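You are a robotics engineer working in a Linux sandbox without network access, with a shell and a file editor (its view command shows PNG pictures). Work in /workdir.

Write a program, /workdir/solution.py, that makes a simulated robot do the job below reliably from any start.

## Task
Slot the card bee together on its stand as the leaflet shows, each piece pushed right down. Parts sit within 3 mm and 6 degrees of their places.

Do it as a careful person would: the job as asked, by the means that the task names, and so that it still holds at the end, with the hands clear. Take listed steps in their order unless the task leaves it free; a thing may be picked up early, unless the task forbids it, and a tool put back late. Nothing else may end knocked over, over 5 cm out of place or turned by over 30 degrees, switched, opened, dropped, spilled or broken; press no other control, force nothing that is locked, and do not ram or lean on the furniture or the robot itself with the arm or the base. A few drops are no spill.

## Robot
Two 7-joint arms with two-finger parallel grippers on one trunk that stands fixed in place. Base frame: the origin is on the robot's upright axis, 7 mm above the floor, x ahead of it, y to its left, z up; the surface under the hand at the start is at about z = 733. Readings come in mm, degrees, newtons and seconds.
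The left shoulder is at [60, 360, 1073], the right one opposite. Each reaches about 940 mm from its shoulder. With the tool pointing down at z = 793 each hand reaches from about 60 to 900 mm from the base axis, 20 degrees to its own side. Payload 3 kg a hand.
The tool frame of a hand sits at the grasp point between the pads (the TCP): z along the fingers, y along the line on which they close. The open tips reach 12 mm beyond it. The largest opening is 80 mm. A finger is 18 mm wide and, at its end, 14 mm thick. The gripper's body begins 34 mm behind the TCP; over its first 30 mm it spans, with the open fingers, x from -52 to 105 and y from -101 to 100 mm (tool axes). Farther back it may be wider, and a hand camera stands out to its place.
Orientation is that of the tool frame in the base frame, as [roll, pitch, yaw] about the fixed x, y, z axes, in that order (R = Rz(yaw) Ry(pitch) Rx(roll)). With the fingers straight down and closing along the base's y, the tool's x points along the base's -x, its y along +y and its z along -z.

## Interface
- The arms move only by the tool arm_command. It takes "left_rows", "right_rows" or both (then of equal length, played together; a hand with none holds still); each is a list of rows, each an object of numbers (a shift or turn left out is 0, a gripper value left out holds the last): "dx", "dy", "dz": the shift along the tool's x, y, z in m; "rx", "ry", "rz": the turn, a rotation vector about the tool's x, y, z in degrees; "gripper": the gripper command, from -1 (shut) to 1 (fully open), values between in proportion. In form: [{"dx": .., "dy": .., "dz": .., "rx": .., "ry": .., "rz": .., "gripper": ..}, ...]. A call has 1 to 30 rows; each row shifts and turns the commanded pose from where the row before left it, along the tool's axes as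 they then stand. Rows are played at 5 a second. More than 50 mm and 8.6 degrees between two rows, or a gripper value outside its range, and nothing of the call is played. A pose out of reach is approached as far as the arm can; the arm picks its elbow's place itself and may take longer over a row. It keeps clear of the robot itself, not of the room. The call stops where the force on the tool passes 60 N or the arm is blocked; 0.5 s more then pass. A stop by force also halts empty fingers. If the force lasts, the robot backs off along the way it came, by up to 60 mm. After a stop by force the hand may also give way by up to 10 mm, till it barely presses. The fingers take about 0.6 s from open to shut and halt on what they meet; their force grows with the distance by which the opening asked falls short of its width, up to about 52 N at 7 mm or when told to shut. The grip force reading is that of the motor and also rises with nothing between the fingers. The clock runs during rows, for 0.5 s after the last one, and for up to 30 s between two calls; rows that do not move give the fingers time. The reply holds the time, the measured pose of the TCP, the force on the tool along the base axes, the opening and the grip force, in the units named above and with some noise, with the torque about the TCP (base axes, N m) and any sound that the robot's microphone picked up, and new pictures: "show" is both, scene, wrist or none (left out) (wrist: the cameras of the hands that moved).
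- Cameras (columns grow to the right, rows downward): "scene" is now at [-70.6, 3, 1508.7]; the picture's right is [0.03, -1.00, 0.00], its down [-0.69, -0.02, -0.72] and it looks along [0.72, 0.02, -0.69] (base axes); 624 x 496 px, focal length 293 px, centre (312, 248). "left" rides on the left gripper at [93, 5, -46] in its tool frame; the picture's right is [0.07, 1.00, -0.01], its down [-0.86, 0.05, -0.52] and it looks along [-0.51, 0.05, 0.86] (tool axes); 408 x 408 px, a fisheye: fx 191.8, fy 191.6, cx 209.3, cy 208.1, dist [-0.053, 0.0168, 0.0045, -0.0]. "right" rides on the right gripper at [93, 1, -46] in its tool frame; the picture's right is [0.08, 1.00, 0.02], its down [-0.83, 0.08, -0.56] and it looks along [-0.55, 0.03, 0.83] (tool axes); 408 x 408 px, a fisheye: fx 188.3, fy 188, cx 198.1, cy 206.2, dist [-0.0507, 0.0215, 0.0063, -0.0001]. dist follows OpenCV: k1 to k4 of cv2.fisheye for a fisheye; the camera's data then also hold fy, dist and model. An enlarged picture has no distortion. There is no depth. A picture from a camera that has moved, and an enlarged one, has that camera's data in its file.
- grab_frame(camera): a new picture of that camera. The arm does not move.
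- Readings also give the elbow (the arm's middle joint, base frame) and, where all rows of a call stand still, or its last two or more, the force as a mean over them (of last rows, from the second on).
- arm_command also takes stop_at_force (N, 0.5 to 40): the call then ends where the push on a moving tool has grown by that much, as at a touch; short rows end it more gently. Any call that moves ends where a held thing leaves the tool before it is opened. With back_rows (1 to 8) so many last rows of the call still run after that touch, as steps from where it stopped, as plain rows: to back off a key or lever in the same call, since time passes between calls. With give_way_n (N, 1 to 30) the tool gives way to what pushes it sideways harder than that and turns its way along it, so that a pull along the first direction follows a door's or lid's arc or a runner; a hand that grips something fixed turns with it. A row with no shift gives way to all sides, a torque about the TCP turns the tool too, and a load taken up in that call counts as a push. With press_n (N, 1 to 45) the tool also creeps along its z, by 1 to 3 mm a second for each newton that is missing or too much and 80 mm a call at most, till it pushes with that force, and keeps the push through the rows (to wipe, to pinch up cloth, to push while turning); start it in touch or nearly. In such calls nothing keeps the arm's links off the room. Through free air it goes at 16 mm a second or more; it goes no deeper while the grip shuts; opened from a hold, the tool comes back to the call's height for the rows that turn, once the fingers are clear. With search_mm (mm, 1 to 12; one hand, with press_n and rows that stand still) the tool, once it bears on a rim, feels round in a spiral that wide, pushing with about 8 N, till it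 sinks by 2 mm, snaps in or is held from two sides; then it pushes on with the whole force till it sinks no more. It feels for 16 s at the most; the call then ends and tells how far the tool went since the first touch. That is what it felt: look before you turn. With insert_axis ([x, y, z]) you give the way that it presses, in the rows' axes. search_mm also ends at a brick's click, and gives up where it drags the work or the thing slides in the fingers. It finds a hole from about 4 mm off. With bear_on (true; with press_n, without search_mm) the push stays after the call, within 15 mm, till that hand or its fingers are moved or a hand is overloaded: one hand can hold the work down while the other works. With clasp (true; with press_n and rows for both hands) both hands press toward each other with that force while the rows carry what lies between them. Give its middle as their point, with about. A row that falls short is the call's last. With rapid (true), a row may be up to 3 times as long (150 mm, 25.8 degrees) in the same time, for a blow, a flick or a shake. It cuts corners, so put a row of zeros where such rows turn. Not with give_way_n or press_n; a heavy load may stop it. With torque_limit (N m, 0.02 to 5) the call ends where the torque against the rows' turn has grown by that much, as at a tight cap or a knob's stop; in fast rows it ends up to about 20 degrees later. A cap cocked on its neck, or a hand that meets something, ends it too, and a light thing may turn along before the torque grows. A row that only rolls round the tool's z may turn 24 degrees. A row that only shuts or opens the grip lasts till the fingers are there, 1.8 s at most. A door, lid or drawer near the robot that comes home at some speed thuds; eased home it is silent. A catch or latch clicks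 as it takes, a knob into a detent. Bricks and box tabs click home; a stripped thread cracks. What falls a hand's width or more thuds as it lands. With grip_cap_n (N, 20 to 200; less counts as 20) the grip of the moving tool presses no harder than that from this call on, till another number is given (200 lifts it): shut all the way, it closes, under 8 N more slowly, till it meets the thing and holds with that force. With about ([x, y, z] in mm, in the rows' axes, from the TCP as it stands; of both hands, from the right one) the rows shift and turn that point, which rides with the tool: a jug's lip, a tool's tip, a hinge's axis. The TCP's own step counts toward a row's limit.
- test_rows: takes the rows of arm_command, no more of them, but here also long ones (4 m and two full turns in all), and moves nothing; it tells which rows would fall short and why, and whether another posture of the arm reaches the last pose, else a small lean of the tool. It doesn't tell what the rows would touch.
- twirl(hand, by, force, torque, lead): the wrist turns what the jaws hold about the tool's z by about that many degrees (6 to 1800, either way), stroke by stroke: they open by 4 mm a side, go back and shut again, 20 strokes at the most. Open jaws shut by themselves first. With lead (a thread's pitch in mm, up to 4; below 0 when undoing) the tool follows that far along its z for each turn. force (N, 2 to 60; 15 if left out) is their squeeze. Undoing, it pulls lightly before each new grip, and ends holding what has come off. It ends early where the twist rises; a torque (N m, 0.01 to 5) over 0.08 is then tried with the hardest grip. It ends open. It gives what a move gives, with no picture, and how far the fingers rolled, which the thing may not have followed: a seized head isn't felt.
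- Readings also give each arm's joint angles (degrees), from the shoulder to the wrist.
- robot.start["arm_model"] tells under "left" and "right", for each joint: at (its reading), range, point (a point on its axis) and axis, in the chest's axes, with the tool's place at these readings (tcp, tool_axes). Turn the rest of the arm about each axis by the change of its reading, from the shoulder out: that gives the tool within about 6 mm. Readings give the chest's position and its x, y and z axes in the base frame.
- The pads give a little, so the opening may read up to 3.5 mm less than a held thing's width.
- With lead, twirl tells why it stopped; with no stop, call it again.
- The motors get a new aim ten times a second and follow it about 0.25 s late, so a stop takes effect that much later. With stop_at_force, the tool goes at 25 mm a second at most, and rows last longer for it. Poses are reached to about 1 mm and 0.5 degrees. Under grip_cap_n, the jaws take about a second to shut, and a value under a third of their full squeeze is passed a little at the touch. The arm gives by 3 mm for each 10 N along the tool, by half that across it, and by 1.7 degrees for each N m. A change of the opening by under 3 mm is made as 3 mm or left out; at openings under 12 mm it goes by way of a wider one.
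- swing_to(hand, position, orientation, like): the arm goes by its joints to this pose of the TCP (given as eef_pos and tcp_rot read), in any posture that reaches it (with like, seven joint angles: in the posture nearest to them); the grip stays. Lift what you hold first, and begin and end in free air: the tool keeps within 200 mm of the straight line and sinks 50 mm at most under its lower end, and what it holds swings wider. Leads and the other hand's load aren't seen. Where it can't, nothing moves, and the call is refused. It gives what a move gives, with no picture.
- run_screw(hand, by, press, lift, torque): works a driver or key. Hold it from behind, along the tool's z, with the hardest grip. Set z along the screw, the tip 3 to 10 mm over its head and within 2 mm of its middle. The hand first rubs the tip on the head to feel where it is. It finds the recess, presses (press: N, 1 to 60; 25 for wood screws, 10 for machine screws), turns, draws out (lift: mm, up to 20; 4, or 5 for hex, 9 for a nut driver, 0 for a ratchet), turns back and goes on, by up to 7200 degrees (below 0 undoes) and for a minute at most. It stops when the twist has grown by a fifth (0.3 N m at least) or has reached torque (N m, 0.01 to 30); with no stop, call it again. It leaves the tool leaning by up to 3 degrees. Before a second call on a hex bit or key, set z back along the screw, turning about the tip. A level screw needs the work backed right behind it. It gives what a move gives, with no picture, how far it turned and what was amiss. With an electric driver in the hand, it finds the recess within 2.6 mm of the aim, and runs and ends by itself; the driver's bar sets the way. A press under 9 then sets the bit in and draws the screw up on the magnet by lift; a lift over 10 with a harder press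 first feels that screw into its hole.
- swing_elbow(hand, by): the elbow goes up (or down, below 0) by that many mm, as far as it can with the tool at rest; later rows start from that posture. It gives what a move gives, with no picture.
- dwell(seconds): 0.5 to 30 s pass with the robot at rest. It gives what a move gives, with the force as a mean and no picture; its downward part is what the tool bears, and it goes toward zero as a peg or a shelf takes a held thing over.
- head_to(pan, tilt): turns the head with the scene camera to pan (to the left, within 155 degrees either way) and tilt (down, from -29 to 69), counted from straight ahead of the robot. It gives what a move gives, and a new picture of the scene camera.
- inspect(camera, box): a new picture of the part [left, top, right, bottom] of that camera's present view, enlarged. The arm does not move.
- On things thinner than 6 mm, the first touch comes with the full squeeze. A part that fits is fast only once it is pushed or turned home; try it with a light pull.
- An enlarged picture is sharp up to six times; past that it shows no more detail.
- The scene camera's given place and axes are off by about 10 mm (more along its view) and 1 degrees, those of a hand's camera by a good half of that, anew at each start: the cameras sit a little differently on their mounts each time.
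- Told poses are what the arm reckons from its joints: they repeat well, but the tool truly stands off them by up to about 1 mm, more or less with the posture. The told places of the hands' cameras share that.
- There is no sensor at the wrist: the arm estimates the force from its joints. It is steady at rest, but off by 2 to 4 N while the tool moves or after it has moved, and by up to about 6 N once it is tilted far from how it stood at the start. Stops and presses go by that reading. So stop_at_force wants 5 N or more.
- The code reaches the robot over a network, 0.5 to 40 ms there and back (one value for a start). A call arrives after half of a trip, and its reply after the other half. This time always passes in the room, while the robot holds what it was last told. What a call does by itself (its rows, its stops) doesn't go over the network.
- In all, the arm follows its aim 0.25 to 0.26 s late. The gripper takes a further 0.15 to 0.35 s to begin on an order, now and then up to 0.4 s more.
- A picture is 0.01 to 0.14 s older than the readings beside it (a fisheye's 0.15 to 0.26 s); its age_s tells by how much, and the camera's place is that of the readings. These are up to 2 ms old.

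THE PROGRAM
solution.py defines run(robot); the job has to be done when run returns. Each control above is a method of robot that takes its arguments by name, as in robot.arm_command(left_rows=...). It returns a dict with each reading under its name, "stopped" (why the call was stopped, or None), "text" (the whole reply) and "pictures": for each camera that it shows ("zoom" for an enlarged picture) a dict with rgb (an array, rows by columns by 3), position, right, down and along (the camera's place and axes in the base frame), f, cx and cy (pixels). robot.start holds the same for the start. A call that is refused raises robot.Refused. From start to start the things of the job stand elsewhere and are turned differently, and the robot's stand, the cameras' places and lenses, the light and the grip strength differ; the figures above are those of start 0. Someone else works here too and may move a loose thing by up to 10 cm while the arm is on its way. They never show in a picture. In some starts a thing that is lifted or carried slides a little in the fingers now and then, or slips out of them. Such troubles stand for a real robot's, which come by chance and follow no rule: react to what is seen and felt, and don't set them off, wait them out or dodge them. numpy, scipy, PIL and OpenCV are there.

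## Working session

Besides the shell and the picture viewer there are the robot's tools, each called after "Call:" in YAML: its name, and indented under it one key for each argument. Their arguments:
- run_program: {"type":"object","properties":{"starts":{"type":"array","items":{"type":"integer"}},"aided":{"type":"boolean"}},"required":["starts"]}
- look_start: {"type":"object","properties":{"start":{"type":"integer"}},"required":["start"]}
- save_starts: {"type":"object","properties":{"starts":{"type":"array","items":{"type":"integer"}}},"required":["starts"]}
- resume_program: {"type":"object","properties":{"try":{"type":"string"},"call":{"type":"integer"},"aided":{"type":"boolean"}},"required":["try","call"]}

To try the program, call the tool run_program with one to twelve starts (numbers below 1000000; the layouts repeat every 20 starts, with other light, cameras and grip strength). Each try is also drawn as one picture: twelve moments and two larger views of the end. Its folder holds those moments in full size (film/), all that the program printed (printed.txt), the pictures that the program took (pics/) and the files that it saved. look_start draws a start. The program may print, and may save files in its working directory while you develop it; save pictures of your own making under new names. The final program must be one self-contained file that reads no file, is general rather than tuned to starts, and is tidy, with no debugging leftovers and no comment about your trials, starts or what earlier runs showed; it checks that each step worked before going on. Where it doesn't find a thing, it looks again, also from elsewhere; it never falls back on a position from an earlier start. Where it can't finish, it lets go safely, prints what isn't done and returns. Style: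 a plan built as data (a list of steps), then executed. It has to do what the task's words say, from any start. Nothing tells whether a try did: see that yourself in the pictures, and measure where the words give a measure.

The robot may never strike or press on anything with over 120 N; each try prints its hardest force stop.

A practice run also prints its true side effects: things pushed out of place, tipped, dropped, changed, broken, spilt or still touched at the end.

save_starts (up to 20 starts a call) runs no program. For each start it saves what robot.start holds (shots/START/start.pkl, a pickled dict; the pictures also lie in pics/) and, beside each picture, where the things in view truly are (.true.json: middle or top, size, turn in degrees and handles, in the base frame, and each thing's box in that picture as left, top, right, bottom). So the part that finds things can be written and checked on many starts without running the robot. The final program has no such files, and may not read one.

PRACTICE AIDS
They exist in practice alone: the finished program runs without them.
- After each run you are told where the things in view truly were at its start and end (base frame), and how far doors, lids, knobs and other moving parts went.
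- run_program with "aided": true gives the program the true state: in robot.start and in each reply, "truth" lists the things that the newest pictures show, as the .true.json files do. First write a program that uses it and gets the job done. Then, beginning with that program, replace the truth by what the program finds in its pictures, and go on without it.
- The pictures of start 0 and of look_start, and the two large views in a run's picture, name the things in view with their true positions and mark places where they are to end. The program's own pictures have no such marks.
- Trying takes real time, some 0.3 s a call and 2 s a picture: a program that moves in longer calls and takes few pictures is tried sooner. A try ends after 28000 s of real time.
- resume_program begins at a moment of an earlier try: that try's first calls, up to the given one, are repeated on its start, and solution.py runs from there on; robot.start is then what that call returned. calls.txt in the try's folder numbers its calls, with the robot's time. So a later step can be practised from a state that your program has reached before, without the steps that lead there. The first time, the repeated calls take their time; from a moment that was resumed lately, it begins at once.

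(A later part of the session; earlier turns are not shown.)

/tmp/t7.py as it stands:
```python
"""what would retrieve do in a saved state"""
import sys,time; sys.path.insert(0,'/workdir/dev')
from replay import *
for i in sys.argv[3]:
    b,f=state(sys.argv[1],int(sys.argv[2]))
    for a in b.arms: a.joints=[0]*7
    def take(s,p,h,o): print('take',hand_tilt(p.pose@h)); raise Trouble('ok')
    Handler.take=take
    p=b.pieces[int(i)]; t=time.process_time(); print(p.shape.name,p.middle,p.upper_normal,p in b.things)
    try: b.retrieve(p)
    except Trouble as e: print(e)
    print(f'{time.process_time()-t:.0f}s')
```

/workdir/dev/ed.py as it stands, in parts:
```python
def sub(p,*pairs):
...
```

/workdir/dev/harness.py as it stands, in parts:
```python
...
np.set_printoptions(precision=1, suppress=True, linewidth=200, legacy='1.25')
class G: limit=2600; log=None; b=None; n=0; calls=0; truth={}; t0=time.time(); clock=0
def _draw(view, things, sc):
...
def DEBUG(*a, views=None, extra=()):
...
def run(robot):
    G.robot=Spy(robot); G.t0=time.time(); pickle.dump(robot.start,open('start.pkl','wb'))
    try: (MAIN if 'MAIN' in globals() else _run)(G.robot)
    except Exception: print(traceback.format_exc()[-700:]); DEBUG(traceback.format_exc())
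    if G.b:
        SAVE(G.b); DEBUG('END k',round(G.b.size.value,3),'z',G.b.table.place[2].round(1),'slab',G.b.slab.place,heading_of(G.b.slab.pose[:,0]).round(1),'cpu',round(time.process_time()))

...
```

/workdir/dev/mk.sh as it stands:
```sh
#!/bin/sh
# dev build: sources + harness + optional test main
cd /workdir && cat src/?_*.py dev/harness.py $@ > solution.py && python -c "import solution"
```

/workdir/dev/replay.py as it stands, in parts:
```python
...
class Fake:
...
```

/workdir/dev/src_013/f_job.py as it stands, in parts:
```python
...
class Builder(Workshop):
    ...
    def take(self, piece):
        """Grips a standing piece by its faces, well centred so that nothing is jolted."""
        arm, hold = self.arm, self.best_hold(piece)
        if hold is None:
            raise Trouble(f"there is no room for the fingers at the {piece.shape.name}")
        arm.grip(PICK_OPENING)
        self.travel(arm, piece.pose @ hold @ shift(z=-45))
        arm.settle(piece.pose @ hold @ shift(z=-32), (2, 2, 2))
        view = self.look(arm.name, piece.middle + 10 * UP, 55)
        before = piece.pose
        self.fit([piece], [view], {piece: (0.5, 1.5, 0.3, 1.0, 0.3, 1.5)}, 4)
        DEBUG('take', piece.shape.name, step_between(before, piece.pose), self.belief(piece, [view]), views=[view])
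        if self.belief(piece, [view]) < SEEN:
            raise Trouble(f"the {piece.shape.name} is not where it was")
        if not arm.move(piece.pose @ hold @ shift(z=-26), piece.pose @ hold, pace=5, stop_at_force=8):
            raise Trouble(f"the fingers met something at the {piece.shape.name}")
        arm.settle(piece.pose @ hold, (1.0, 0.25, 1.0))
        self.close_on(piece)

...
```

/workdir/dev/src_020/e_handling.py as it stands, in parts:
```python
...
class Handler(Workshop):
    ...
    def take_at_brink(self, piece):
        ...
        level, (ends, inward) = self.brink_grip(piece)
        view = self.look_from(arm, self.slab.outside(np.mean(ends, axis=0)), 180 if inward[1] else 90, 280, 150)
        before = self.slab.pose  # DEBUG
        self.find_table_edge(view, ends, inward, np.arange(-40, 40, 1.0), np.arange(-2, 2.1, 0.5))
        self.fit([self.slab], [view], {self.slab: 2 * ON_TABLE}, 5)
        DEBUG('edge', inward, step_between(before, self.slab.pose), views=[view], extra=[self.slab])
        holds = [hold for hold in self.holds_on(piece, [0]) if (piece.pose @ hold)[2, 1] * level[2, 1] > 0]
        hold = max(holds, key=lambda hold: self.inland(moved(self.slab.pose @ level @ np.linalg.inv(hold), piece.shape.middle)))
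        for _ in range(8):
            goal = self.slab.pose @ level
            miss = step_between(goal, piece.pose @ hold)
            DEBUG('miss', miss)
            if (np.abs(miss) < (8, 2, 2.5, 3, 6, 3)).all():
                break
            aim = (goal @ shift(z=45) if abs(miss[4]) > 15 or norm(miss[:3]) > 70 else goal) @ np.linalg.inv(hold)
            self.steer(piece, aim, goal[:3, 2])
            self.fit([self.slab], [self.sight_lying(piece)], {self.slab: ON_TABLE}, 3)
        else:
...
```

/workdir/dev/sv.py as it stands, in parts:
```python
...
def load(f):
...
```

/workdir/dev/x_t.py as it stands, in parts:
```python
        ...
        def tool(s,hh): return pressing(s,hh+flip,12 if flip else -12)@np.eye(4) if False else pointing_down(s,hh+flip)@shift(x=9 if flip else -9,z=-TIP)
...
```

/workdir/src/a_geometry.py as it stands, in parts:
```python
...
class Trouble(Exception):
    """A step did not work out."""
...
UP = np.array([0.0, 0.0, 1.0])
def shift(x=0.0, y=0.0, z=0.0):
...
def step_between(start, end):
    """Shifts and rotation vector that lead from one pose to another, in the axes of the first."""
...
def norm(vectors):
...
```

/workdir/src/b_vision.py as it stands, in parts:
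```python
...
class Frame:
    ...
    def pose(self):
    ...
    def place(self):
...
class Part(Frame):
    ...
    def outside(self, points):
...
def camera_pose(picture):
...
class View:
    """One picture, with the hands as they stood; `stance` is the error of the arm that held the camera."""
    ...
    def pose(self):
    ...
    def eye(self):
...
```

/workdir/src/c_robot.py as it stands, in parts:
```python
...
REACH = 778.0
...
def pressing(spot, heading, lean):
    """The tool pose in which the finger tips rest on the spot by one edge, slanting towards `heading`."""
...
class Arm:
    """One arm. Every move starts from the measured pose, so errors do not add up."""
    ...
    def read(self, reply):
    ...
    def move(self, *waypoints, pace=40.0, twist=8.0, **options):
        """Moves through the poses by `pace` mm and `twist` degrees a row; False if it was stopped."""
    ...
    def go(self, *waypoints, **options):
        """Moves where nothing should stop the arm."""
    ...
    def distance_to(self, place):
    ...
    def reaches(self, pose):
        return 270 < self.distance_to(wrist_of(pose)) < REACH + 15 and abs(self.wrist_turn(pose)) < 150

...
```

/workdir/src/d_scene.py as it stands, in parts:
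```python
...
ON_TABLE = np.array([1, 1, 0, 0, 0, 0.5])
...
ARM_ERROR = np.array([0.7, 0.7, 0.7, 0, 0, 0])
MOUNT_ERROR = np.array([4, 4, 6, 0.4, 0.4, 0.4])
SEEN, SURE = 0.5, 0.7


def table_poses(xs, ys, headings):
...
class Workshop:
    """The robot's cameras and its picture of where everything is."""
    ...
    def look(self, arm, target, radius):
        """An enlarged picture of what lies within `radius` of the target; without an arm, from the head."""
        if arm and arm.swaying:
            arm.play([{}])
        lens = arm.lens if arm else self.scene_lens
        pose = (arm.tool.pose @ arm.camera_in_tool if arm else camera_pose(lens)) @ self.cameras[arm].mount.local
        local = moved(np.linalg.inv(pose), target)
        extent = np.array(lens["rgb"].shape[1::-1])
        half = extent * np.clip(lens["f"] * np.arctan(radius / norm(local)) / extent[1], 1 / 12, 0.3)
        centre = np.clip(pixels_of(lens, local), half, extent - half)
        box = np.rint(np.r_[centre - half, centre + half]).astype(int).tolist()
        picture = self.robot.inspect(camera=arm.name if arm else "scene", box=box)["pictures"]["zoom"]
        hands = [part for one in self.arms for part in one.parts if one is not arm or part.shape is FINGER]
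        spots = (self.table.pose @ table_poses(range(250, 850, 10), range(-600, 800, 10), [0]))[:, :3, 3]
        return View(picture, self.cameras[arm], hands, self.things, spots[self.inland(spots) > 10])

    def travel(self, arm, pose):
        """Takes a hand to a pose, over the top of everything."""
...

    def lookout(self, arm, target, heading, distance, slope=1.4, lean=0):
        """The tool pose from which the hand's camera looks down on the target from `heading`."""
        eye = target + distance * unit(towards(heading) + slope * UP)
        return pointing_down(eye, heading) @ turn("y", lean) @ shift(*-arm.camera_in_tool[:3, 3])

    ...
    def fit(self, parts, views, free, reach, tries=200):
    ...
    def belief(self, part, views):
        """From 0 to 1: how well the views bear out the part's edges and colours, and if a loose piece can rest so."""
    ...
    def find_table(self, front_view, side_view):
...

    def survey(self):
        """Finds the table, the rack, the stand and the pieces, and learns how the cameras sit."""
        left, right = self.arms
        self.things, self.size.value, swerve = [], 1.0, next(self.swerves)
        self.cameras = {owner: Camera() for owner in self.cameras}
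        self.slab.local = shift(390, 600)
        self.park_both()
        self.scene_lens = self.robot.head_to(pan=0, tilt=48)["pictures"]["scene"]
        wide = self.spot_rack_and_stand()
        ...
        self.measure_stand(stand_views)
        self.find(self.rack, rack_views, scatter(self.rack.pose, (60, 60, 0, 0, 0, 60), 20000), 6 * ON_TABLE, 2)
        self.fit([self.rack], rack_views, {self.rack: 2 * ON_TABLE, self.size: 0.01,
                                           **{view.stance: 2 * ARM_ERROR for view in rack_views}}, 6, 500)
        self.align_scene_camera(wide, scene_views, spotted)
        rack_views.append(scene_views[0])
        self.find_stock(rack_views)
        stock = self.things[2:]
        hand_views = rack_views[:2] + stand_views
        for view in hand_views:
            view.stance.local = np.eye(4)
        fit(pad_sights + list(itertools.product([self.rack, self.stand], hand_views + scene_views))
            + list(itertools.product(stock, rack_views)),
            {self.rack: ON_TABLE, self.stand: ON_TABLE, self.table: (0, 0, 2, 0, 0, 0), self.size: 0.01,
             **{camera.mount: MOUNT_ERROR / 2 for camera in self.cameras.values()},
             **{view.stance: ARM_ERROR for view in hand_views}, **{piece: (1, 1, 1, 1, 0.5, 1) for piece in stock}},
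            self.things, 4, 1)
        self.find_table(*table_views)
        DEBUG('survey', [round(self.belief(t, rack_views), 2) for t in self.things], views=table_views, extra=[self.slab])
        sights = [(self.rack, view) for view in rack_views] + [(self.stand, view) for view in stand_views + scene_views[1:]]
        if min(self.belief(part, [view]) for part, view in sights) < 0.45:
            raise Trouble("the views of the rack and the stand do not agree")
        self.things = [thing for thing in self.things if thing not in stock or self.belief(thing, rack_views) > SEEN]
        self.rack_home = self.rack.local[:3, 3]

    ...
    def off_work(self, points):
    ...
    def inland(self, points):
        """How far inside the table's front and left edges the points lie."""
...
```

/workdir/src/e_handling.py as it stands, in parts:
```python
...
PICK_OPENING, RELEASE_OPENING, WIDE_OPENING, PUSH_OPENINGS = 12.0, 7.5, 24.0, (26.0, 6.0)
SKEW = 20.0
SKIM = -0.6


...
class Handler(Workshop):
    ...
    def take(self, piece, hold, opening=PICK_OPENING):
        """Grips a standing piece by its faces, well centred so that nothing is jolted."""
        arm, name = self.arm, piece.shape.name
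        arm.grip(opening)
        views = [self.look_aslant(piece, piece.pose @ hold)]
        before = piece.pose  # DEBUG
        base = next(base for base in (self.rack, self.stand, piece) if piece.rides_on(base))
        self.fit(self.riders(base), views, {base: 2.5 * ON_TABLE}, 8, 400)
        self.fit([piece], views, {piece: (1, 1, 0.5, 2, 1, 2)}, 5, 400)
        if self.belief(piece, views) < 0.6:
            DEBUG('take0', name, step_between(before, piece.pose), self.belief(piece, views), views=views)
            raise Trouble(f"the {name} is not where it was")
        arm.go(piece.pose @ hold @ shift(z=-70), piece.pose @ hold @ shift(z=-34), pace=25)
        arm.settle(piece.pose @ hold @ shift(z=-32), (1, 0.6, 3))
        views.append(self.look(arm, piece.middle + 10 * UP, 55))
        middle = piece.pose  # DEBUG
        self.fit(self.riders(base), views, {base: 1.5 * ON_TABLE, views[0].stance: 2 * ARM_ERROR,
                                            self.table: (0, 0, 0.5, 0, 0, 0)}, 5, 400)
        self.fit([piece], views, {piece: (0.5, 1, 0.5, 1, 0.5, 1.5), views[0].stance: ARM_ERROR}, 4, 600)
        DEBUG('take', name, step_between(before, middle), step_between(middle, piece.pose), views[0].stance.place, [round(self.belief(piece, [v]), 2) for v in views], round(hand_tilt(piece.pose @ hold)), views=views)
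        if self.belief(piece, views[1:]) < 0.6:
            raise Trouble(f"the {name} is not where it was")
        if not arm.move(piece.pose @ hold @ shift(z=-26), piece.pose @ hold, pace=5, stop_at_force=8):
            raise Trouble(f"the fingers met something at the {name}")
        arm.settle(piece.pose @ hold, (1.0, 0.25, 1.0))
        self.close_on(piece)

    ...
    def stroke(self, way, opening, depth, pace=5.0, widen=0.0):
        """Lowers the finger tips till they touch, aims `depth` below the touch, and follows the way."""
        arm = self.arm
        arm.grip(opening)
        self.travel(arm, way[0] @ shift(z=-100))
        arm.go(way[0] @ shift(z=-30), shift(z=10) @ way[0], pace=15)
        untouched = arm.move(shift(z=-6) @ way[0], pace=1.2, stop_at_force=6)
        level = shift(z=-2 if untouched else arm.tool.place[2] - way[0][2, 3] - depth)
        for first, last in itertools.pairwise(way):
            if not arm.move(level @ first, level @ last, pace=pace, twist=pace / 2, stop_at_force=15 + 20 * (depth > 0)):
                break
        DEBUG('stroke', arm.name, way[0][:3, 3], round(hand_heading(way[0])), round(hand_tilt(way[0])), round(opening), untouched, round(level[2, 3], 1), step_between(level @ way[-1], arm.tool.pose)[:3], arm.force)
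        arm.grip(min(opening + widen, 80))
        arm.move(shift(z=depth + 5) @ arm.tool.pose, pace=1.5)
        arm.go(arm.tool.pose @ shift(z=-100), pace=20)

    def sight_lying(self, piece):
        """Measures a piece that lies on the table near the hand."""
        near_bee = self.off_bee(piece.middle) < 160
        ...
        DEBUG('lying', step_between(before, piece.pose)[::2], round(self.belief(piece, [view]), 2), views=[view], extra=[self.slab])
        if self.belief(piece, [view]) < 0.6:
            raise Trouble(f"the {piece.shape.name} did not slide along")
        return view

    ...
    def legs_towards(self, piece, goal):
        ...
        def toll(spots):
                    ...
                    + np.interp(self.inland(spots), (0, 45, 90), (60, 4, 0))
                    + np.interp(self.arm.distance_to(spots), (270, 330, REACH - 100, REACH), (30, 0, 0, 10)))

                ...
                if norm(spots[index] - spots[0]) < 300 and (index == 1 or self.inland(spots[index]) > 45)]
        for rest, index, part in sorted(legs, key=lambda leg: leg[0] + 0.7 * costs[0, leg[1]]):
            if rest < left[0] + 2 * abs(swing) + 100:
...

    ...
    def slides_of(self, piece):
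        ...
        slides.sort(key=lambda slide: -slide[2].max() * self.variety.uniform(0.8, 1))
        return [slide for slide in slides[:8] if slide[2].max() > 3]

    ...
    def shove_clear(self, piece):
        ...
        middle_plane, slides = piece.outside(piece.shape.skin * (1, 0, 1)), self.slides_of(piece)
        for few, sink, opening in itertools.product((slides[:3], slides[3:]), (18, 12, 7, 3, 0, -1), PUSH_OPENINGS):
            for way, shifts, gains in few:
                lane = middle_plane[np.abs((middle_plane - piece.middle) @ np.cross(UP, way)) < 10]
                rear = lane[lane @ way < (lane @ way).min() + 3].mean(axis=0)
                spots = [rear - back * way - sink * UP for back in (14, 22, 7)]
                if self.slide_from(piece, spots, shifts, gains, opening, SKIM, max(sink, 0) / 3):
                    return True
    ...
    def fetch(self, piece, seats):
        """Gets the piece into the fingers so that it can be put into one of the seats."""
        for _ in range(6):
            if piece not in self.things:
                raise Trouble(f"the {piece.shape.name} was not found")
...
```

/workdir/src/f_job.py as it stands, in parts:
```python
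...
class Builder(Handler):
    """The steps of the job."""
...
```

```bash
cd /workdir && export OMP_NUM_THREADS=1 && cat > /tmp/t8.py <<'E'
import sys,time; sys.path.insert(0,'/workdir/dev')
from replay import *
S.DEBUG=lambda *a,**k: None
Arm.straighten=lambda *a: None
for run in sys.argv[1:]:
    n=run.split('start')[1]; d=json.load(open(f'/workdir/shots/{n}/pics/000_scene.true.json')); T=d['things'] if isinstance(d,dict) else d
    r=[t for t in T if 'rack' in t['name']][0]; kt,zt=max(r['size'])/280,r['foot_top_z'][0]
    f=Fake(run); b=Builder(f); S.G.b=b
    calls=[]; of=S.fit
    def spy(*a): calls.append(a); return of(*a)
    S.fit=spy
    try: b.survey()
    except Exception as e: print(n,'fail',e); S.fit=of; continue
    S.fit=of
    sights,free,things,_,_=[c for c in calls if len(c[1])>12][-1]
    pickle.dump((sights,free,things,b.table,b.size,[c.mount for c in b.cameras.values()],kt,zt,b.rack,b.stand,T),open(f'/tmp/sv{n}.pkl','wb'))
    print(n,'saved')
E
(python /tmp/t8.py 021_start101 021_start103 021_start105 019_start41 019_start43 & python /tmp/t8.py 021_start107 021_start108 021_start110 019_start45 019_start47; wait) 2>&1 | tr '\n' ';'
cat > /tmp/t9.py <<'E'
import sys,time; sys.path.insert(0,'/workdir/dev')
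from replay import *
for f in sorted(glob.glob('/tmp/sv*.pkl')):
    sights,free,things,table,size,mounts,kt,zt,rack,stand,T=pickle.load(open(f,'rb'))
    tr={n:np.array([t for t in T if n in t['name']][0]['centre'][:2]) for n in('rack','stand')}
    st=[k for k in free if type(k) is Frame and k is not table and k not in mounts]
    def show(t): print(f[7:-4],t,'dk%% %.2f dz %.1f'%(100*(size.value/kt-1),table.place[2]-zt),'xy',rack.place[:2]-tr['rack'],stand.place[:2]-tr['stand'],*[step_between(np.eye(4),m.local) for m in mounts[:2]],np.array([s.place[2] for s in st]))
    show('was')
    for _ in range(2):
        for s in st: s.local=np.eye(4)
        fit(sights,free,things,4,1)
    show('rep')
    dz=zt-table.place[2]
    for _ in range(3):
        table.local=shift(z=dz/3)@table.local
        for s in st: s.local=np.eye(4)
        fit(sights,{k:v for k,v in free.items() if k is not table},things,4,1)
    show('tch')
E
python /tmp/t9.py | sed 's/  */ /g'
```

```text
107 saved;108 saved;110 saved;45 saved;47 saved;101 saved;103 saved;105 saved;41 saved;43 saved;101 was dk% -0.01 dz -12.7 xy [ 3.6 -4.2] [ 2.1 -5.6] [ 2.9 -1.9 6.3 0.6 0.4 0.6] [-2.8 -8.9 4.9 -0.3 0.1 0. ] [-3.7 1. 1.5 1. ]
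101 rep dk% 0.19 dz -13.9 xy [ 1.6 -1.9] [ 0.6 -3.7] [ 4.4 -4.6 15.3 0.4 0.3 0.4] [ -1.6 -10.7 3.3 -0.4 0.4 -0. ] [-0.6 0.2 0.2 0.4]
101 tch dk% -0.79 dz 0.0 xy [-0.6 -1.3] [-0.5 0.1] [ 3.3 -1.1 7.5 0.2 0.4 0.3] [ 1.4 -1.6 -4.7 -0.3 0.4 -0.2] [ 1. -0.3 0. 0.9]
103 was dk% 1.41 dz -10.9 xy [ 0.1 -0. ] [0.1 0.9] [-2.5 -2.1 3. -0.1 0.2 0.4] [-4.8 -3.2 10.4 0.3 0.1 0. ] [ 3.2 -0.7 -1.2 1. ]
103 rep dk% 0.31 dz -13.3 xy [-0.8 0.1] [-0.7 -1.5] [-1.5 -2.4 2.7 -0.2 -0.3 0.3] [-5.8 -4.1 15.4 0.6 0. -0.1] [ 0.2 0.5 -0.4 -0.1]
103 tch dk% -1.17 dz -0.0 xy [-2.9 -0.5] [-2.4 1.6] [-2. -0.5 -0.8 -0.4 -0.3 0.1] [-3.1 3.5 9.2 0.7 0.1 -0.3] [ 3.5 0.1 -0.3 0.4]
105 was dk% 3.11 dz -8.0 xy [-0.7 0.1] [ 0.1 -0.6] [ 1.8 -6.7 -9.4 0.7 -0. 0.2] [-1.4 -2.6 4.5 -0.3 0.2 0.1] [ 0.6 -0.6 -0.7 0.1]
105 rep dk% 2.11 dz -4.3 xy [-1.3 0.9] [-0.6 -0.1] [ 0.2 -8.5 -10.2 0.2 -0. 0.4] [-2.1 -4. 5.5 -0.8 0.6 0. ] [ 0. -1.2 -0.3 1.3]
105 tch dk% 0.24 dz 0.0 xy [-1. 0.7] [-0.1 -1.1] [ 2.4 -8.5 -7.5 -0.3 -0.4 0.2] [-0.9 0.9 7.7 -0.2 0.2 -0.2] [-0.5 0.4 0.2 0.5]
107 was dk% 0.06 dz 8.0 xy [-3. -1.] [-0.4 -1.1] [ 1.6 6.8 0.7 0.8 0.6 -0.4] [-3. 5.2 -1.1 0.3 0.2 0.1] [ 0.9 -0.8 0.7 -0.3]
107 rep dk% -0.08 dz 3.0 xy [-2.7 -1.3] [-0.1 -1. ] [ 2.8 6.1 -1.2 0.4 0.2 -0.2] [-3.7 3.1 3. 0.5 0.2 0.1] [ 0.6 -1. 0.6 0.1]
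107 tch dk% 0.20 dz -0.0 xy [-1.8 -0.7] [ 0.3 -1.2] [ 3.6 6.4 -0.2 0.5 0.2 -0.1] [-3.5 1.7 4.8 0.5 0.1 0.2] [-0.4 -0.7 0.6 0. ]
108 was dk% -0.15 dz -12.6 xy [-3.4 -3.3] [-0.5 -2.2] [ 1.7 -2.4 0.3 -0.1 0.4 -0.4] [-1.8 -5.8 8.1 0.3 0.2 -0.2] [-2.1 -0.4 1. 1. ]
108 rep dk% 0.16 dz -13.2 xy [-2.5 -2.4] [-0.7 -2.1] [ 3.6 -4. -0.9 -0.3 0.5 -0.2] [-0.6 -6.5 7.7 0.2 0. -0.1] [-1.9 0.1 0.9 0.9]
108 tch dk% -0.86 dz 0.0 xy [-3.7 -3.9] [-2.1 -1. ] [ 3.4 -5.6 -1.1 -0.7 0.3 -0.1] [-1.2 -0.8 -1.7 0.2 0.1 -0. ] [ 5.7 -0.7 0.5 0.8]
110 was dk% 0.42 dz 4.3 xy [-0.2 -0.2] [-1.2 -0.8] [ 5.1 -0.4 -6.9 -0.4 -0. -0.2] [-0.5 4.6 1.3 -0. -0.1 -0.1] [ 1.2 -0.5 -0.3 -0.2]
110 rep dk% -0.08 dz 4.9 xy [-0.3 -1.3] [-1.1 -0.7] [ 5.6 -0.1 -6.2 -0.4 -0. -0.2] [-0.3 4.2 2.7 -0.1 -0.1 -0.2] [ 0.3 -0.3 0. -0. ]
110 tch dk% 0.17 dz 0.0 xy [ 0.4 -0.7] [-0.4 -0.6] [ 6.2 0.1 -4.8 -0.3 -0. -0.2] [-0.1 2.2 6.6 -0.1 -0.1 -0.2] [-2. -0.3 0.1 -0. ]
41 was dk% 0.54 dz -1.1 xy [-0.5 -3.6] [ 0.3 -4.5] [-0.2 -1.1 3.5 0.3 0.7 -0.4] [-2. 2.6 -4. -0.1 0.1 0. ] [-0. -1.5 -0.7 -0.2]
41 rep dk% -0.24 dz 1.2 xy [-0.8 -2.7] [ 0.3 -1.8] [-0.3 -1.2 4.1 0.1 0.7 -0.4] [-0. 4.9 -2. -0. 0.1 -0.1] [-0.2 -0.6 0.1 0.6]
41 tch dk% -0.39 dz 0.0 xy [-0.4 -2.3] [ 0.5 -1. ] [ 0.4 -1.3 5.4 0.1 0.7 -0.4] [ 0.3 4.8 -0.2 0. 0.1 -0.1] [-0.7 -0.6 0.1 0.7]
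43 was dk% 0.10 dz -15.6 xy [-1.1 3.1] [0.8 2. ] [ 5.4 -10.3 9.3 0.5 -0.3 -0.3] [ 1.5 -5.7 6.1 0.2 0.2 -0.1] [-1.1 -0.3 0.2 0.9]
43 rep dk% 0.31 dz -18.1 xy [-1.6 3.8] [0.2 2.1] [ 3.5 -12.6 11.1 0.5 -0.2 -0.3] [ 2. -6.6 6.5 0.3 0.2 -0.1] [ 0.3 -0.4 -0.4 0.7]
43 tch dk% -0.04 dz 0.0 xy [-2.1 2.9] [-0.6 2.1] [ 2.4 -3.7 -2.6 0.4 -0.2 -0.2] [ 3.6 3.2 -7.5 0.3 0.1 -0.1] [ 0.5 -0.6 -0.4 0.6]
45 was dk% 0.60 dz 5.8 xy [0.4 0.3] [ 1.4 -1.7] [ 4. -2.1 -1.9 0.1 0.2 0. ] [-1.7 3.7 -8.4 0.2 -0. -0.2] [-0.2 -0. 0.7 -0.5]
45 rep dk% 0.22 dz 7.1 xy [-0.5 1.2] [0.3 0.2] [ 3.4 -3.3 -1.3 -0.1 0.3 0.1] [ 0.4 5.1 -8.3 0.3 -0.1 -0.3] [-0.2 -0.2 0.3 0.1]
45 tch dk% 0.69 dz -0.0 xy [-0.4 1.9] [ 0.7 -0.4] [ 3.6 -7.6 2.5 -0.1 0.3 0.1] [ 0. 1.4 -4.6 0.3 -0.1 -0.2] [-0.3 -0.7 -0.2 -0.7]
47 was dk% 0.54 dz 1.1 xy [-3.3 -0.9] [-1.2 -3. ] [ 0.7 -3.1 -6.8 0.7 0.8 0.3] [-3.4 0.7 1.6 0.3 -0. -0.3] [ 2.4 -0.8 0.2 -0.7]
47 rep dk% -0.07 dz -7.5 xy [-2.9 -1.8] [-1.2 -2.1] [ 0.1 -5.6 -6.7 -0.1 0.5 0.2] [-1.6 -3.6 11.1 0.4 -0.2 -0.2] [ 0.8 -0.7 0.4 -0. ]
47 tch dk% -1.02 dz -0.0 xy [-4.4 -1.9] [-1.7 0.5] [-0.9 -5.5 -7.7 -0.2 0.5 0. ] [ 0.4 1. 8.1 0.4 -0.2 -0.4] [ 3.8 -0.9 0.4 0.5]
```

```bash
cd /workdir && export OMP_NUM_THREADS=1 && python - <<'E'
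s=open('/tmp/t8.py').read()
s=s.replace("for run in sys.argv[1:]:","""osp=Workshop.sight_pads
def sp(b,arm):
    arm.go(camera_pose(f.pic(f.files[0]))@np.linalg.inv(arm.camera_in_tool)); return osp(b,arm)
Workshop.sight_pads=sp
for run in sys.argv[1:]:""")
open('/tmp/t8.py','w').write(s)
E
(python /tmp/t8.py 021_start101 021_start103 021_start105 019_start41 019_start43 & python /tmp/t8.py 021_start107 021_start108 021_start110 019_start45 019_start47; wait) 2>&1 | tr '\n' ';'; python /tmp/t9.py | sed 's/  */ /g' | grep -v rep
```

```text
107 saved;108 saved;110 saved;45 saved;47 saved;101 saved;103 saved;105 saved;41 saved;43 saved;101 was dk% -0.52 dz 1.6 xy [ 0.4 -0.8] [-0.3 -0.4] [3.9 0.5 3.5 0.2 0.4 0.4] [ 0.5 -0.3 -6.4 -0.3 0.4 -0.1] [-0.8 -0.2 -0.1 0.7]
101 tch dk% -0.16 dz -0.0 xy [ 0.6 -0.2] [ 0. -0.8] [3.9 0.6 3.4 0.2 0.4 0.4] [ 0.6 -0.2 -6.4 -0.3 0.4 -0.1] [-1.3 -0.9 -0.5 0.2]
103 was dk% -0.65 dz 1.3 xy [-1.2 -0.2] [-1.3 0.6] [-1.4 5.8 -6.8 -0.2 -0.4 0.2] [-3.9 4.4 6.8 0.7 0.1 -0.1] [-0.4 0.3 -0.3 0.2]
103 tch dk% -0.37 dz 0.0 xy [-1. 0.2] [-1.1 0.3] [-1.4 5.9 -6.8 -0.1 -0.4 0.2] [-3.8 4.5 6.8 0.7 0.1 -0.1] [-0.7 0.1 -0.7 -0. ]
105 was dk% 0.22 dz -1.0 xy [0. 0.6] [ 0.3 -0.9] [ 2.7 -7.1 -6.6 -0.1 -0.5 0.3] [ 0.4 1.6 9.6 -0.2 -0. -0.2] [-0.8 -0.3 0.2 0.7]
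105 tch dk% -0.14 dz 0.0 xy [-0.3 0.1] [-0.1 -0.4] [ 2.7 -7.2 -6.5 -0.2 -0.5 0.3] [ 0.4 1.6 9.6 -0.2 -0. -0.2] [-1.1 -0.4 0.3 0.8]
107 was dk% -0.59 dz 3.0 xy [-2.4 -0.2] [-1.4 1.5] [ 2.8 5.2 -0.4 0.2 0.2 0.2] [-0.4 3.2 5.8 0.5 0. 0.3] [-0.2 -0.6 0.6 0.4]
107 tch dk% 0.05 dz 0.0 xy [-1.5 0.7] [-0.6 0.7] [ 2.7 5.4 -0.4 0.3 0.2 0.2] [-0.4 3.3 5.8 0.5 0. 0.4] [-0.8 -1.3 -0.3 -0.5]
108 was dk% -0.08 dz 1.1 xy [-1.3 -0.7] [-0.5 0.3] [ 5.1 2.6 -10.5 -0.4 0.4 0. ] [ 1.5 3. -3.6 0.2 -0.1 0.1] [-0.5 -0.7 0.1 0.2]
108 tch dk% 0.13 dz 0.0 xy [-1.2 -0.2] [-0.8 0.1] [ 5.4 2.7 -10.5 -0.3 0.2 0.1] [ 1.7 3. -3.7 0.3 -0.1 0.2] [-1.1 -0.8 -0.2 0.2]
110 was dk% -0.16 dz 0.6 xy [-0.9 -0.2] [-0.5 0.9] [ 3.8 -2. -4.1 -0.4 0.3 -0.4] [ 0. 2.7 7.8 -0.1 0.1 -0.4] [-1.2 0.2 0.3 0.2]
110 tch dk% -0.15 dz -0.0 xy [-1.1 -0.4] [-0.8 0.6] [ 3.9 -1.9 -4.1 -0.4 0.2 -0.4] [ 0.1 2.7 7.7 -0. 0.1 -0.3] [-1.7 -0.5 -0. 0.2]
41 was dk% -0.09 dz 0.9 xy [ 0.5 -0.1] [1.2 0.4] [ 1.8 -2.5 2.6 -0.1 1. -0.3] [ 2. 5.7 -0.5 -0.1 -0.1 -0. ] [-0.9 0.1 0.3 0.7]
41 tch dk% 0.01 dz 0.0 xy [0.6 0.1] [1.1 0.2] [ 1.9 -2.5 2.6 -0.1 0.9 -0.3] [ 2.1 5.8 -0.6 -0.1 -0.1 -0. ] [-1.6 -0.4 -0.1 0.4]
43 was dk% -0.43 dz 1.0 xy [-0.3 -0.3] [-0.4 -0.2] [-0.4 0.4 -1.4 0.4 -0.3 0.1] [ 3.1 2.7 -6.8 0.1 -0.1 0.2] [-0.6 -0.4 0. 0.7]
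43 tch dk% -0.29 dz 0.0 xy [-0.3 0.2] [-0.4 -0.1] [-0.4 0.5 -1.5 0.5 -0.2 0.1] [ 3.1 2.8 -6.8 0.2 -0.1 0.2] [-0.8 -0.7 -0.4 0.4]
45 was dk% 0.43 dz 0.4 xy [0.2 0.9] [ 0.7 -0.4] [ 1.8 -3. -1.1 0.1 0.3 0.1] [ 0.5 0.1 -1.6 0.2 -0.2 -0.2] [-4.1 1.4 1.5 1. ]
45 tch dk% 0.26 dz -0.0 xy [-0.5 0.9] [ 0.2 -0. ] [ 1.8 -2.8 -1.2 0.2 0.3 0.1] [ 0.5 0.2 -1.6 0.2 -0.2 -0.2] [-4.6 0.7 0.9 0.6]
47 was dk% -0.39 dz 2.2 xy [-1.1 -0.8] [-0.8 -0.2] [ 1.3 1. -15.9 -0.1 0.4 0.4] [ 0.5 2.6 6. 0.3 -0.4 -0. ] [-1.6 0.3 1.2 0.8]
47 tch dk% 0.03 dz 0.0 xy [-0.8 -0.1] [-0.5 -0.6] [ 1.2 1.2 -16. 0. 0.4 0.4] [ 0.5 2.7 6. 0.4 -0.4 -0.1] [-2. -0.5 0.4 -0. ]
```

```bash
cd /workdir && grep -E " take |home |sight" runs/021_start101/log.txt | sed 's/  */ /g' | cut -c1-200 | head -24; grep -c " take " runs/021_start101/log.txt; grep "out of reach" runs/028_start45/log.txt | tail -1 | cut -c1-50; python - <<'E'
import pickle
m=pickle.load(open('/workdir/shots/45/start.pkl','rb'))['arm_model']['left']
print({k:(v if k!='joints' else [j['range'] for j in v]) for k,v in m.items()} if isinstance(m,dict) else m)
E
```

```text
57|105s take body [-0.9 -0.3 -0.6 -0.4 -0.9 -0.5] [ 0.2 0.4 -0.7 -0.2 0.6 0.4] [ 0.5 -0.2 -0.9] [0.81, 0.74] 0 [d003]
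66|135s sight [ 0.1 -0.5 0.4 0. 0. -0.1] [-1.2 0.1 0.8 -0. 0.4 0.2] [ 0.1 -0.5 0.4 0. 0. -0.1] [ 0.2 1.2 -1.7] [0.85, 0.91, 0.93, 0.82] [d004]
71|140s sight [-0. -0.2 0. 0. 0. 0. ] [-0. -0. -0.3 -0.1 0.1 -0. ] [-0. -0.2 0. 0. 0. 0. ] [ 0.2 0.6 -0.4] [0.84, 0.91, 0.94, 0.77] [d005]
81|153s home True [-0.6 -0.4 -0.1 -0.3 0.1 -0.4] [1.6 0.3 2. ] 2.0
94|164s take large black disc [ 0.1 1.3 -0.1 0.2 -0.5 -0.4] [ 0.4 -0.2 0.2 0. -0.2 0.5] [ 0.6 -0.3 -0. ] [0.9, 0.86] 1 [d007]
101|181s sight [-1.4 0.6 -0.2 0. 0. -0.2] [-0.6 0.4 0.5 -0.3 -0.6 0.2] [ 0.1 -0.1 0.3 0.3 0.1 0.2] [-0.2 1.7 0.3] [0.93, 0.88, 0.94, 0.94] [d008]
106|187s sight [ 0.3 0.2 -0.1 0. 0. -0.1] [ 0.4 -0.3 -0.9 0.2 -0.1 -0.1] [ 0. -0. 0. -0. -0. 0.] [ 0.5 -0.1 -0.2] [0.94, 0.85, 0.92, 0.92] [d009]
117|206s home True [ 0.1 0.2 -0.4 0.3 -0.1 -0.3] [0. 0.6 2.6] 2.3
130|220s take yellow disc [-2. 0.3 0.1 -0.2 -0.7 0.2] [ 0.4 -0.9 0.3 0.3 -0.2 0.2] [ 0.7 -0.8 0.3] [0.9, 0.94] 24 [d011]
138|240s sight [ 0.2 0.4 -0.1 0. 0. -0. ] [-0.2 -0.1 -0.9 -0.1 -1.5 0.3] [-0.6 0.2 -0.1 -0.1 0.1 0.2] [ 0.6 0.8 -0.2] [0.92, 0.9, 0.89, 0.8] [d012]
143|246s sight [-0.1 0.2 -0.1 0. 0. -0.1] [ 0.4 -0.3 0.7 0.1 -0.3 -0.1] [-0.1 0.1 -0.1 0.1 -0.1 0. ] [ 0.1 0.2 -0.3] [0.91, 0.87, 0.87, 0.82] [d013]
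151|258s home True [-0.2 0.1 0.6 0.1 -0.2 -0.4] [ 1.5 -1.5 1.5] 1.8
164|270s take yellow disc [-0.3 0.2 0. 0.9 0.5 0.3] [ 0.3 0.5 -0.1 1.1 -0. -0.1] [ 0. -0.1 -0.1] [0.85, 0.73] 2 [d015]
173|288s sight [-0.5 1. 0.3 0. 0. -0.2] [ 0.3 -0.3 0.7 0.2 1.1 0. ] [ 0. -0.1 0.2 0.1 0.1 0.3] [0.3 0.1 0.7] [0.92, 0.85, 0.94, 0.75] [d016]
178|293s sight [-0. -0.4 0. 0. 0. 0. ] [ 0.4 0. -0.1 -0. 0.1 0.2] [ 0.1 -0.1 0. 0. -0. -0. ] [-0.3 -0.2 0.1] [0.91, 0.83, 0.93, 0.74] [d017]
183|302s home True [-0.4 0.8 0.2 -0.1 -0.4 0. ] [ 1.6 -0.8 0.7] 2.0
196|314s take small black disc [-0.3 2.3 0.2 1. -0.1 -0.7] [ 0.1 -1. -0.5 -0.3 -0.1 0.9] [ 0.2 -1. -0.8] [0.83, 0.78] 3 [d019]
205|328s sight [0.2 0.7 0.3 0. 0. 0.1] [ 2.9 -0. -0.9 0.1 -3.1 0.2] [-0.1 -0.4 0.1 0.1 -0.1 -0.2] [ 0.6 0.9 -0.5] [0.92, 0.83, 0.89, 0.82] [d020]
210|333s sight [ 0. -0.4 0.3 0. 0. -0. ] [-1.9 0.2 1.4 -0.1 0.4 -0. ] [-0.1 0.1 -0.1 -0.1 0. 0. ] [-0.2 -0.2 0.1] [0.91, 0.82, 0.91, 0.66] [d021]
215|342s home True [ 0.3 -0.3 0.6 -0.2 0.1 0.1] [0.9 0.2 3.6] 1.8
228|354s take small black disc [ 0.1 -0.3 0.1 0.4 -0.1 -1.3] [ 1.6 -0.1 0. 0.1 -0. 1.7] [ 1.5 -0.2 0.1] [0.83, 0.81] 3 [d023]
235|367s sight [-0.2 0.8 0.3 0. 0. 0.1] [-0.2 0.3 0.7 0.1 2.7 0.2] [ 0.1 -0.1 0.2 0.1 0.2 0. ] [ 0.3 -0.4 1.2] [0.9, 0.89, 0.96, 0.85] [d024]
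240|373s sight [ 0.4 -0.2 0.2 0. 0. -0.1] [-0.7 -0.1 -0. -0. 0. -0. ] [-0. -0.1 0.1 0.1 0.2 0.2] [-0.1 -0.5 0.2] [0.89, 0.81, 0.95, 0.83] [d025]
250|387s home True [ 0.8 -0.5 -0.5 -0.2 0.1 0.4] [ 2.7 -0.8 0. ] 1.8
15
750|993s   ! arm_command {} left hand out of reach
{'at': [1.06, -18.78, -0.85, 143.68, -0.32, 55.09, 0.47], 'range': [[-164.0, 164.0], [-99.0, 99.0], [-164.0, 164.0], [6.0, 174.0], [-164.0, 164.0], [-33.0, 179.0], [-209.0, 119.0]], 'point': [[60.0, 360.0, 0.0], [60.0, 360.0, 0.0], [-41.7, 361.9, 299.2], [36.4, 361.7, 325.7], [398.5, 359.3, 173.7], [398.5, 359.3, 173.7], [486.5, 358.6, 66.7]], 'axis': [[0.0, 0.0, -1.0], [0.0184, 0.9998, 0.0], [0.3219, -0.0059, -0.9468], [0.0045, 1.0, -0.0048], [-0.8201, 0.0064, 0.5721], [0.0076, 1.0, -0.0002], [-0.0002, 0.0002, 1.0]], 'slides': [False, False, False, False, False, False, False], 'tcp': [486.6, 358.6, -33.3], 'tool_axes': [[-1.0, -0.0005, -0.0002], [-0.0005, 1.0, -0.0002], [0.0002, -0.0002, -1.0]]}
```

```bash
cd /workdir && export OMP_NUM_THREADS=1 && python - <<'E'
import sys; sys.path.insert(0,'dev')
from ed import sub
sub('c_robot.py','return 270 < self.distance_to','return 305 < self.distance_to')
sub('d_scene.py',
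('        hand_views = rack_views[:2] + stand_views\n',"        DEBUG('survey'"),
'''        hand_views = rack_views[:2] + stand_views
        sights = [*pad_sights, *itertools.product([self.rack, self.stand], hand_views + scene_views),
                  *itertools.product(stock, rack_views)]
        self.fit_all(sights, hand_views, 2)
        self.find_table(*table_views)
        self.feel_table()
        self.fit_all(sights, hand_views, 0)
''',
'    def survey(self):','''    def fit_all(self, sights, hand_views, height_spread):
        """Fits the things, their size and the cameras' mounts together."""
        for view in hand_views:
            view.stance.local = np.eye(4)
        fit(sights, {self.table: (0, 0, height_spread, 0, 0, 0), self.size: 0.01,
                     **{thing: (1, 1, 1, 1, 0.5, 1) if thing in self.pieces else ON_TABLE for thing in self.things},
                     **{camera.mount: MOUNT_ERROR / 2 for camera in self.cameras.values()},
                     **{view.stance: ARM_ERROR for view in hand_views}}, self.things, 4, 1)

    def feel_table(self):
        """Measures the table's height by a light touch near the rack."""
        spots = self.table_spots()
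        spots = spots[(self.inland(spots) > 50) & (self.off_work(spots) > 130) & (self.arm.distance_to(spots) > 350)]
        if len(spots):
            height = self.touch_down(pressing(spots[np.argmin(norm(spots - self.rack.outside((-80, -120, 0))))], 180, 0))
            DEBUG('felt', height)
            if height is not None:
                self.table.local = shift(z=height + PAD_GIVE) @ self.table.local

    def survey(self):''',
'''        spots = (self.table.pose @ table_poses(range(250, 850, 10), range(-600, 800, 10), [0]))[:, :3, 3]
        return View(picture, self.cameras[arm], hands, self.things, spots[self.inland(spots) > 10])
''','''        return View(picture, self.cameras[arm], hands, self.things, self.table_spots())

    def table_spots(self):
        spots = (self.table.pose @ table_poses(range(250, 850, 10), range(-600, 800, 10), [0]))[:, :3, 3]
        return spots[self.inland(spots) > 10]
''',
'    def lookout(self','''    def touch_down(self, pose):
        """Lowers the finger tips gently through a pose; returns how far above it they met something, or None."""
        self.travel(self.arm, pose @ shift(z=-100))
        self.arm.go(pose @ shift(z=-30), shift(z=10) @ pose, pace=15)
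        untouched = self.arm.move(shift(z=-9) @ pose, pace=1.2, stop_at_force=6)
        return None if untouched else self.arm.tool.place[2] - pose[2, 3]

    def lookout(self''',
'SEEN, SURE = 0.5, 0.7\n','SEEN, SURE = 0.5, 0.7\nPAD_GIVE = 0.9\n')
sub('e_handling.py',
('        self.travel(arm, way[0] @ shift(z=-100))','        for first, last in itertools.pairwise(way):'),
'''        height = self.touch_down(way[0])
        level = shift(z=0 if height is None else height - depth)
''',
'untouched, round(level[2, 3], 1)','height and round(height, 1)',
'SKIM = -0.6\n','SKIM, HOVER = -0.8, -1.8\n',
'opening, SKIM, max(sink, 0) / 3','opening, HOVER, sink / 3',
('        for few, sink, opening','                lane = middle_plane'),
'''        for sink, opening in itertools.product((16, 10, 6, 3, 0), PUSH_OPENINGS):
            for way, shifts, gains in slides:
''',
'spots = [rear - back * way - sink * UP for back in (14, 22, 7)]','spots = [rear - back * way + aside * np.cross(UP, way) - sink * UP\n                         for back, aside in ((14, 0), (22, 0), (7, 0), (14, -7), (14, 7))]',
'        return [slide for slide in slides[:8] if slide[2].max() > 3]','        return [slide for slide in slides[:10] if slide[2].max() > max(3, slides[0][2].max() / 3)]',
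'''{base: 1.5 * ON_TABLE, views[0].stance: 2 * ARM_ERROR,
                                            self.table: (0, 0, 0.5, 0, 0, 0)}''','{base: (1.5, 1.5, 0.4, 0, 0, 0.75), views[0].stance: 2 * ARM_ERROR}',
'(270, 330, REACH - 100, REACH)','(320, 385, REACH - 100, REACH)',
'key=lambda leg: leg[0] + 0.7 * costs[0, leg[1]]','key=lambda leg: leg[0] + 0.7 * costs[0, leg[1]] + self.variety.uniform(0, 25)',
'''        if self.belief(piece, [view]) < 0.6:
            raise Trouble(f"the {piece.shape.name} did not slide along")''','''        if self.belief(piece, [view]) < SEEN:
            raise Trouble(f"the {piece.shape.name} did not slide along")''',
'        for _ in range(6):\n            if piece not in self.things','        for _ in range(8):\n            if piece not in self.things')
E
sh dev/mk.sh; python /tmp/t7.py 019_start45 305 47; python /tmp/t7.py 019_start47 529 6; python /tmp/t4.py 021_start108 118 0 222034; python dev/mont.py /tmp/m.jpg 1 0.55 runs/019_start47/d052.jpg
```

```text
yellow disc [578.6 122.7 754.4] [ 0.  -0.2  1. ] True
309|8s slide yellow disc -1.8 3.3333333333333335 42 79 [-121.7  -32.8]
316|8s stroke left [623.2 127.2 760.1] 15 42 26 None [ 0.  0. -0.] [0. 0. 0.]
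8s
small black disc [565.4 169.4 750.8] [-0.1  0.2  1. ] True
309|36s slide small black disc -1.8 0.0 -20 82 [-133.4   35.5]
316|36s stroke left [610.1 168.4 768.2] -165 20 6 None [-0. -0.  0.] [0. 0. 0.]
28s
large black disc [572.2 160.8 757.5] [0.  0.3 0.9] True
533|59s slide large black disc 3 0 12 24 [-29.5  -5.3]
539|59s stroke left [552.1 161.6 775.7] 100 12 6 None [ 0.  0. -0.] [0. 0. 0.]
59s
slab [321.3 602.7 736.4] rack [626.5  89.2 736.4] stand [ 460.3 -221.   736.4]
body [585. 335.] 31 ok 0s 483,504/100 479,459/56 483,504/0 469,563/0 465,577/0
body [405. -33.] 14 ok 0s 434,225/-100 498,508/-76 483,567/0 480,580/0
body [409.  14.] 11 ok 1s 437,272/-35 483,504/89 469,563/0 465,577/0
wing [508. -97.] 23 ok 1s 372,5/-100 452,252/-27 470,421/0 420,508/0 404,571/0 401,585/0
feeler [ 503. -126.] 3 ok 0s 500,-82/-48 362,18/0 492,243/0 465,502/0 386,515/0 371,574/0 368,588/0
yellow [475. -31.] 0 ok 21s 505,-65/0 339,-29/-29 469,196/0 432,222/0 460,481/0 396,512/0 382,571/0 378,584/0
```

View /tmp/m.jpg

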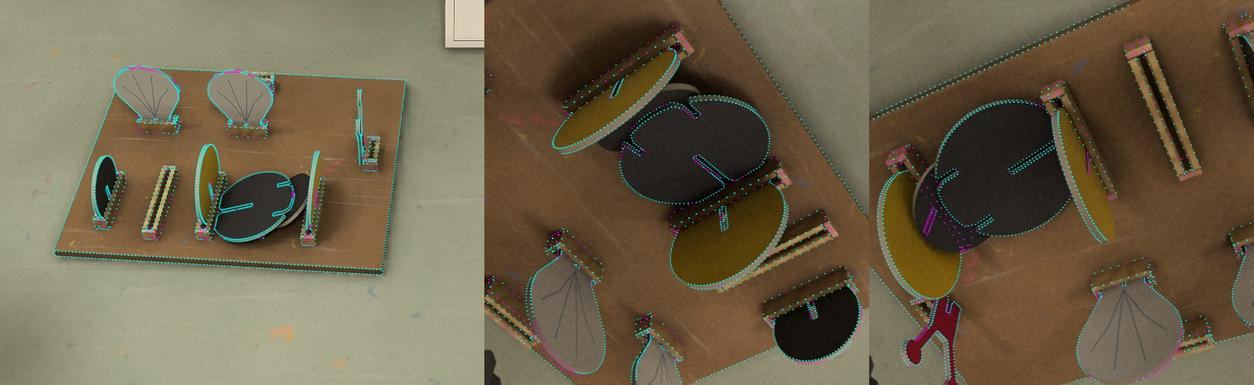

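```bash
cd /workdir && sed -i 's/limit=2600/limit=1500/' dev/harness.py && sed -i 's/traceback.format_exc()\[-700:\]/traceback.format_exc()[-120:]/' dev/harness.py && sh dev/mk.sh
```

```text
(no output)
```

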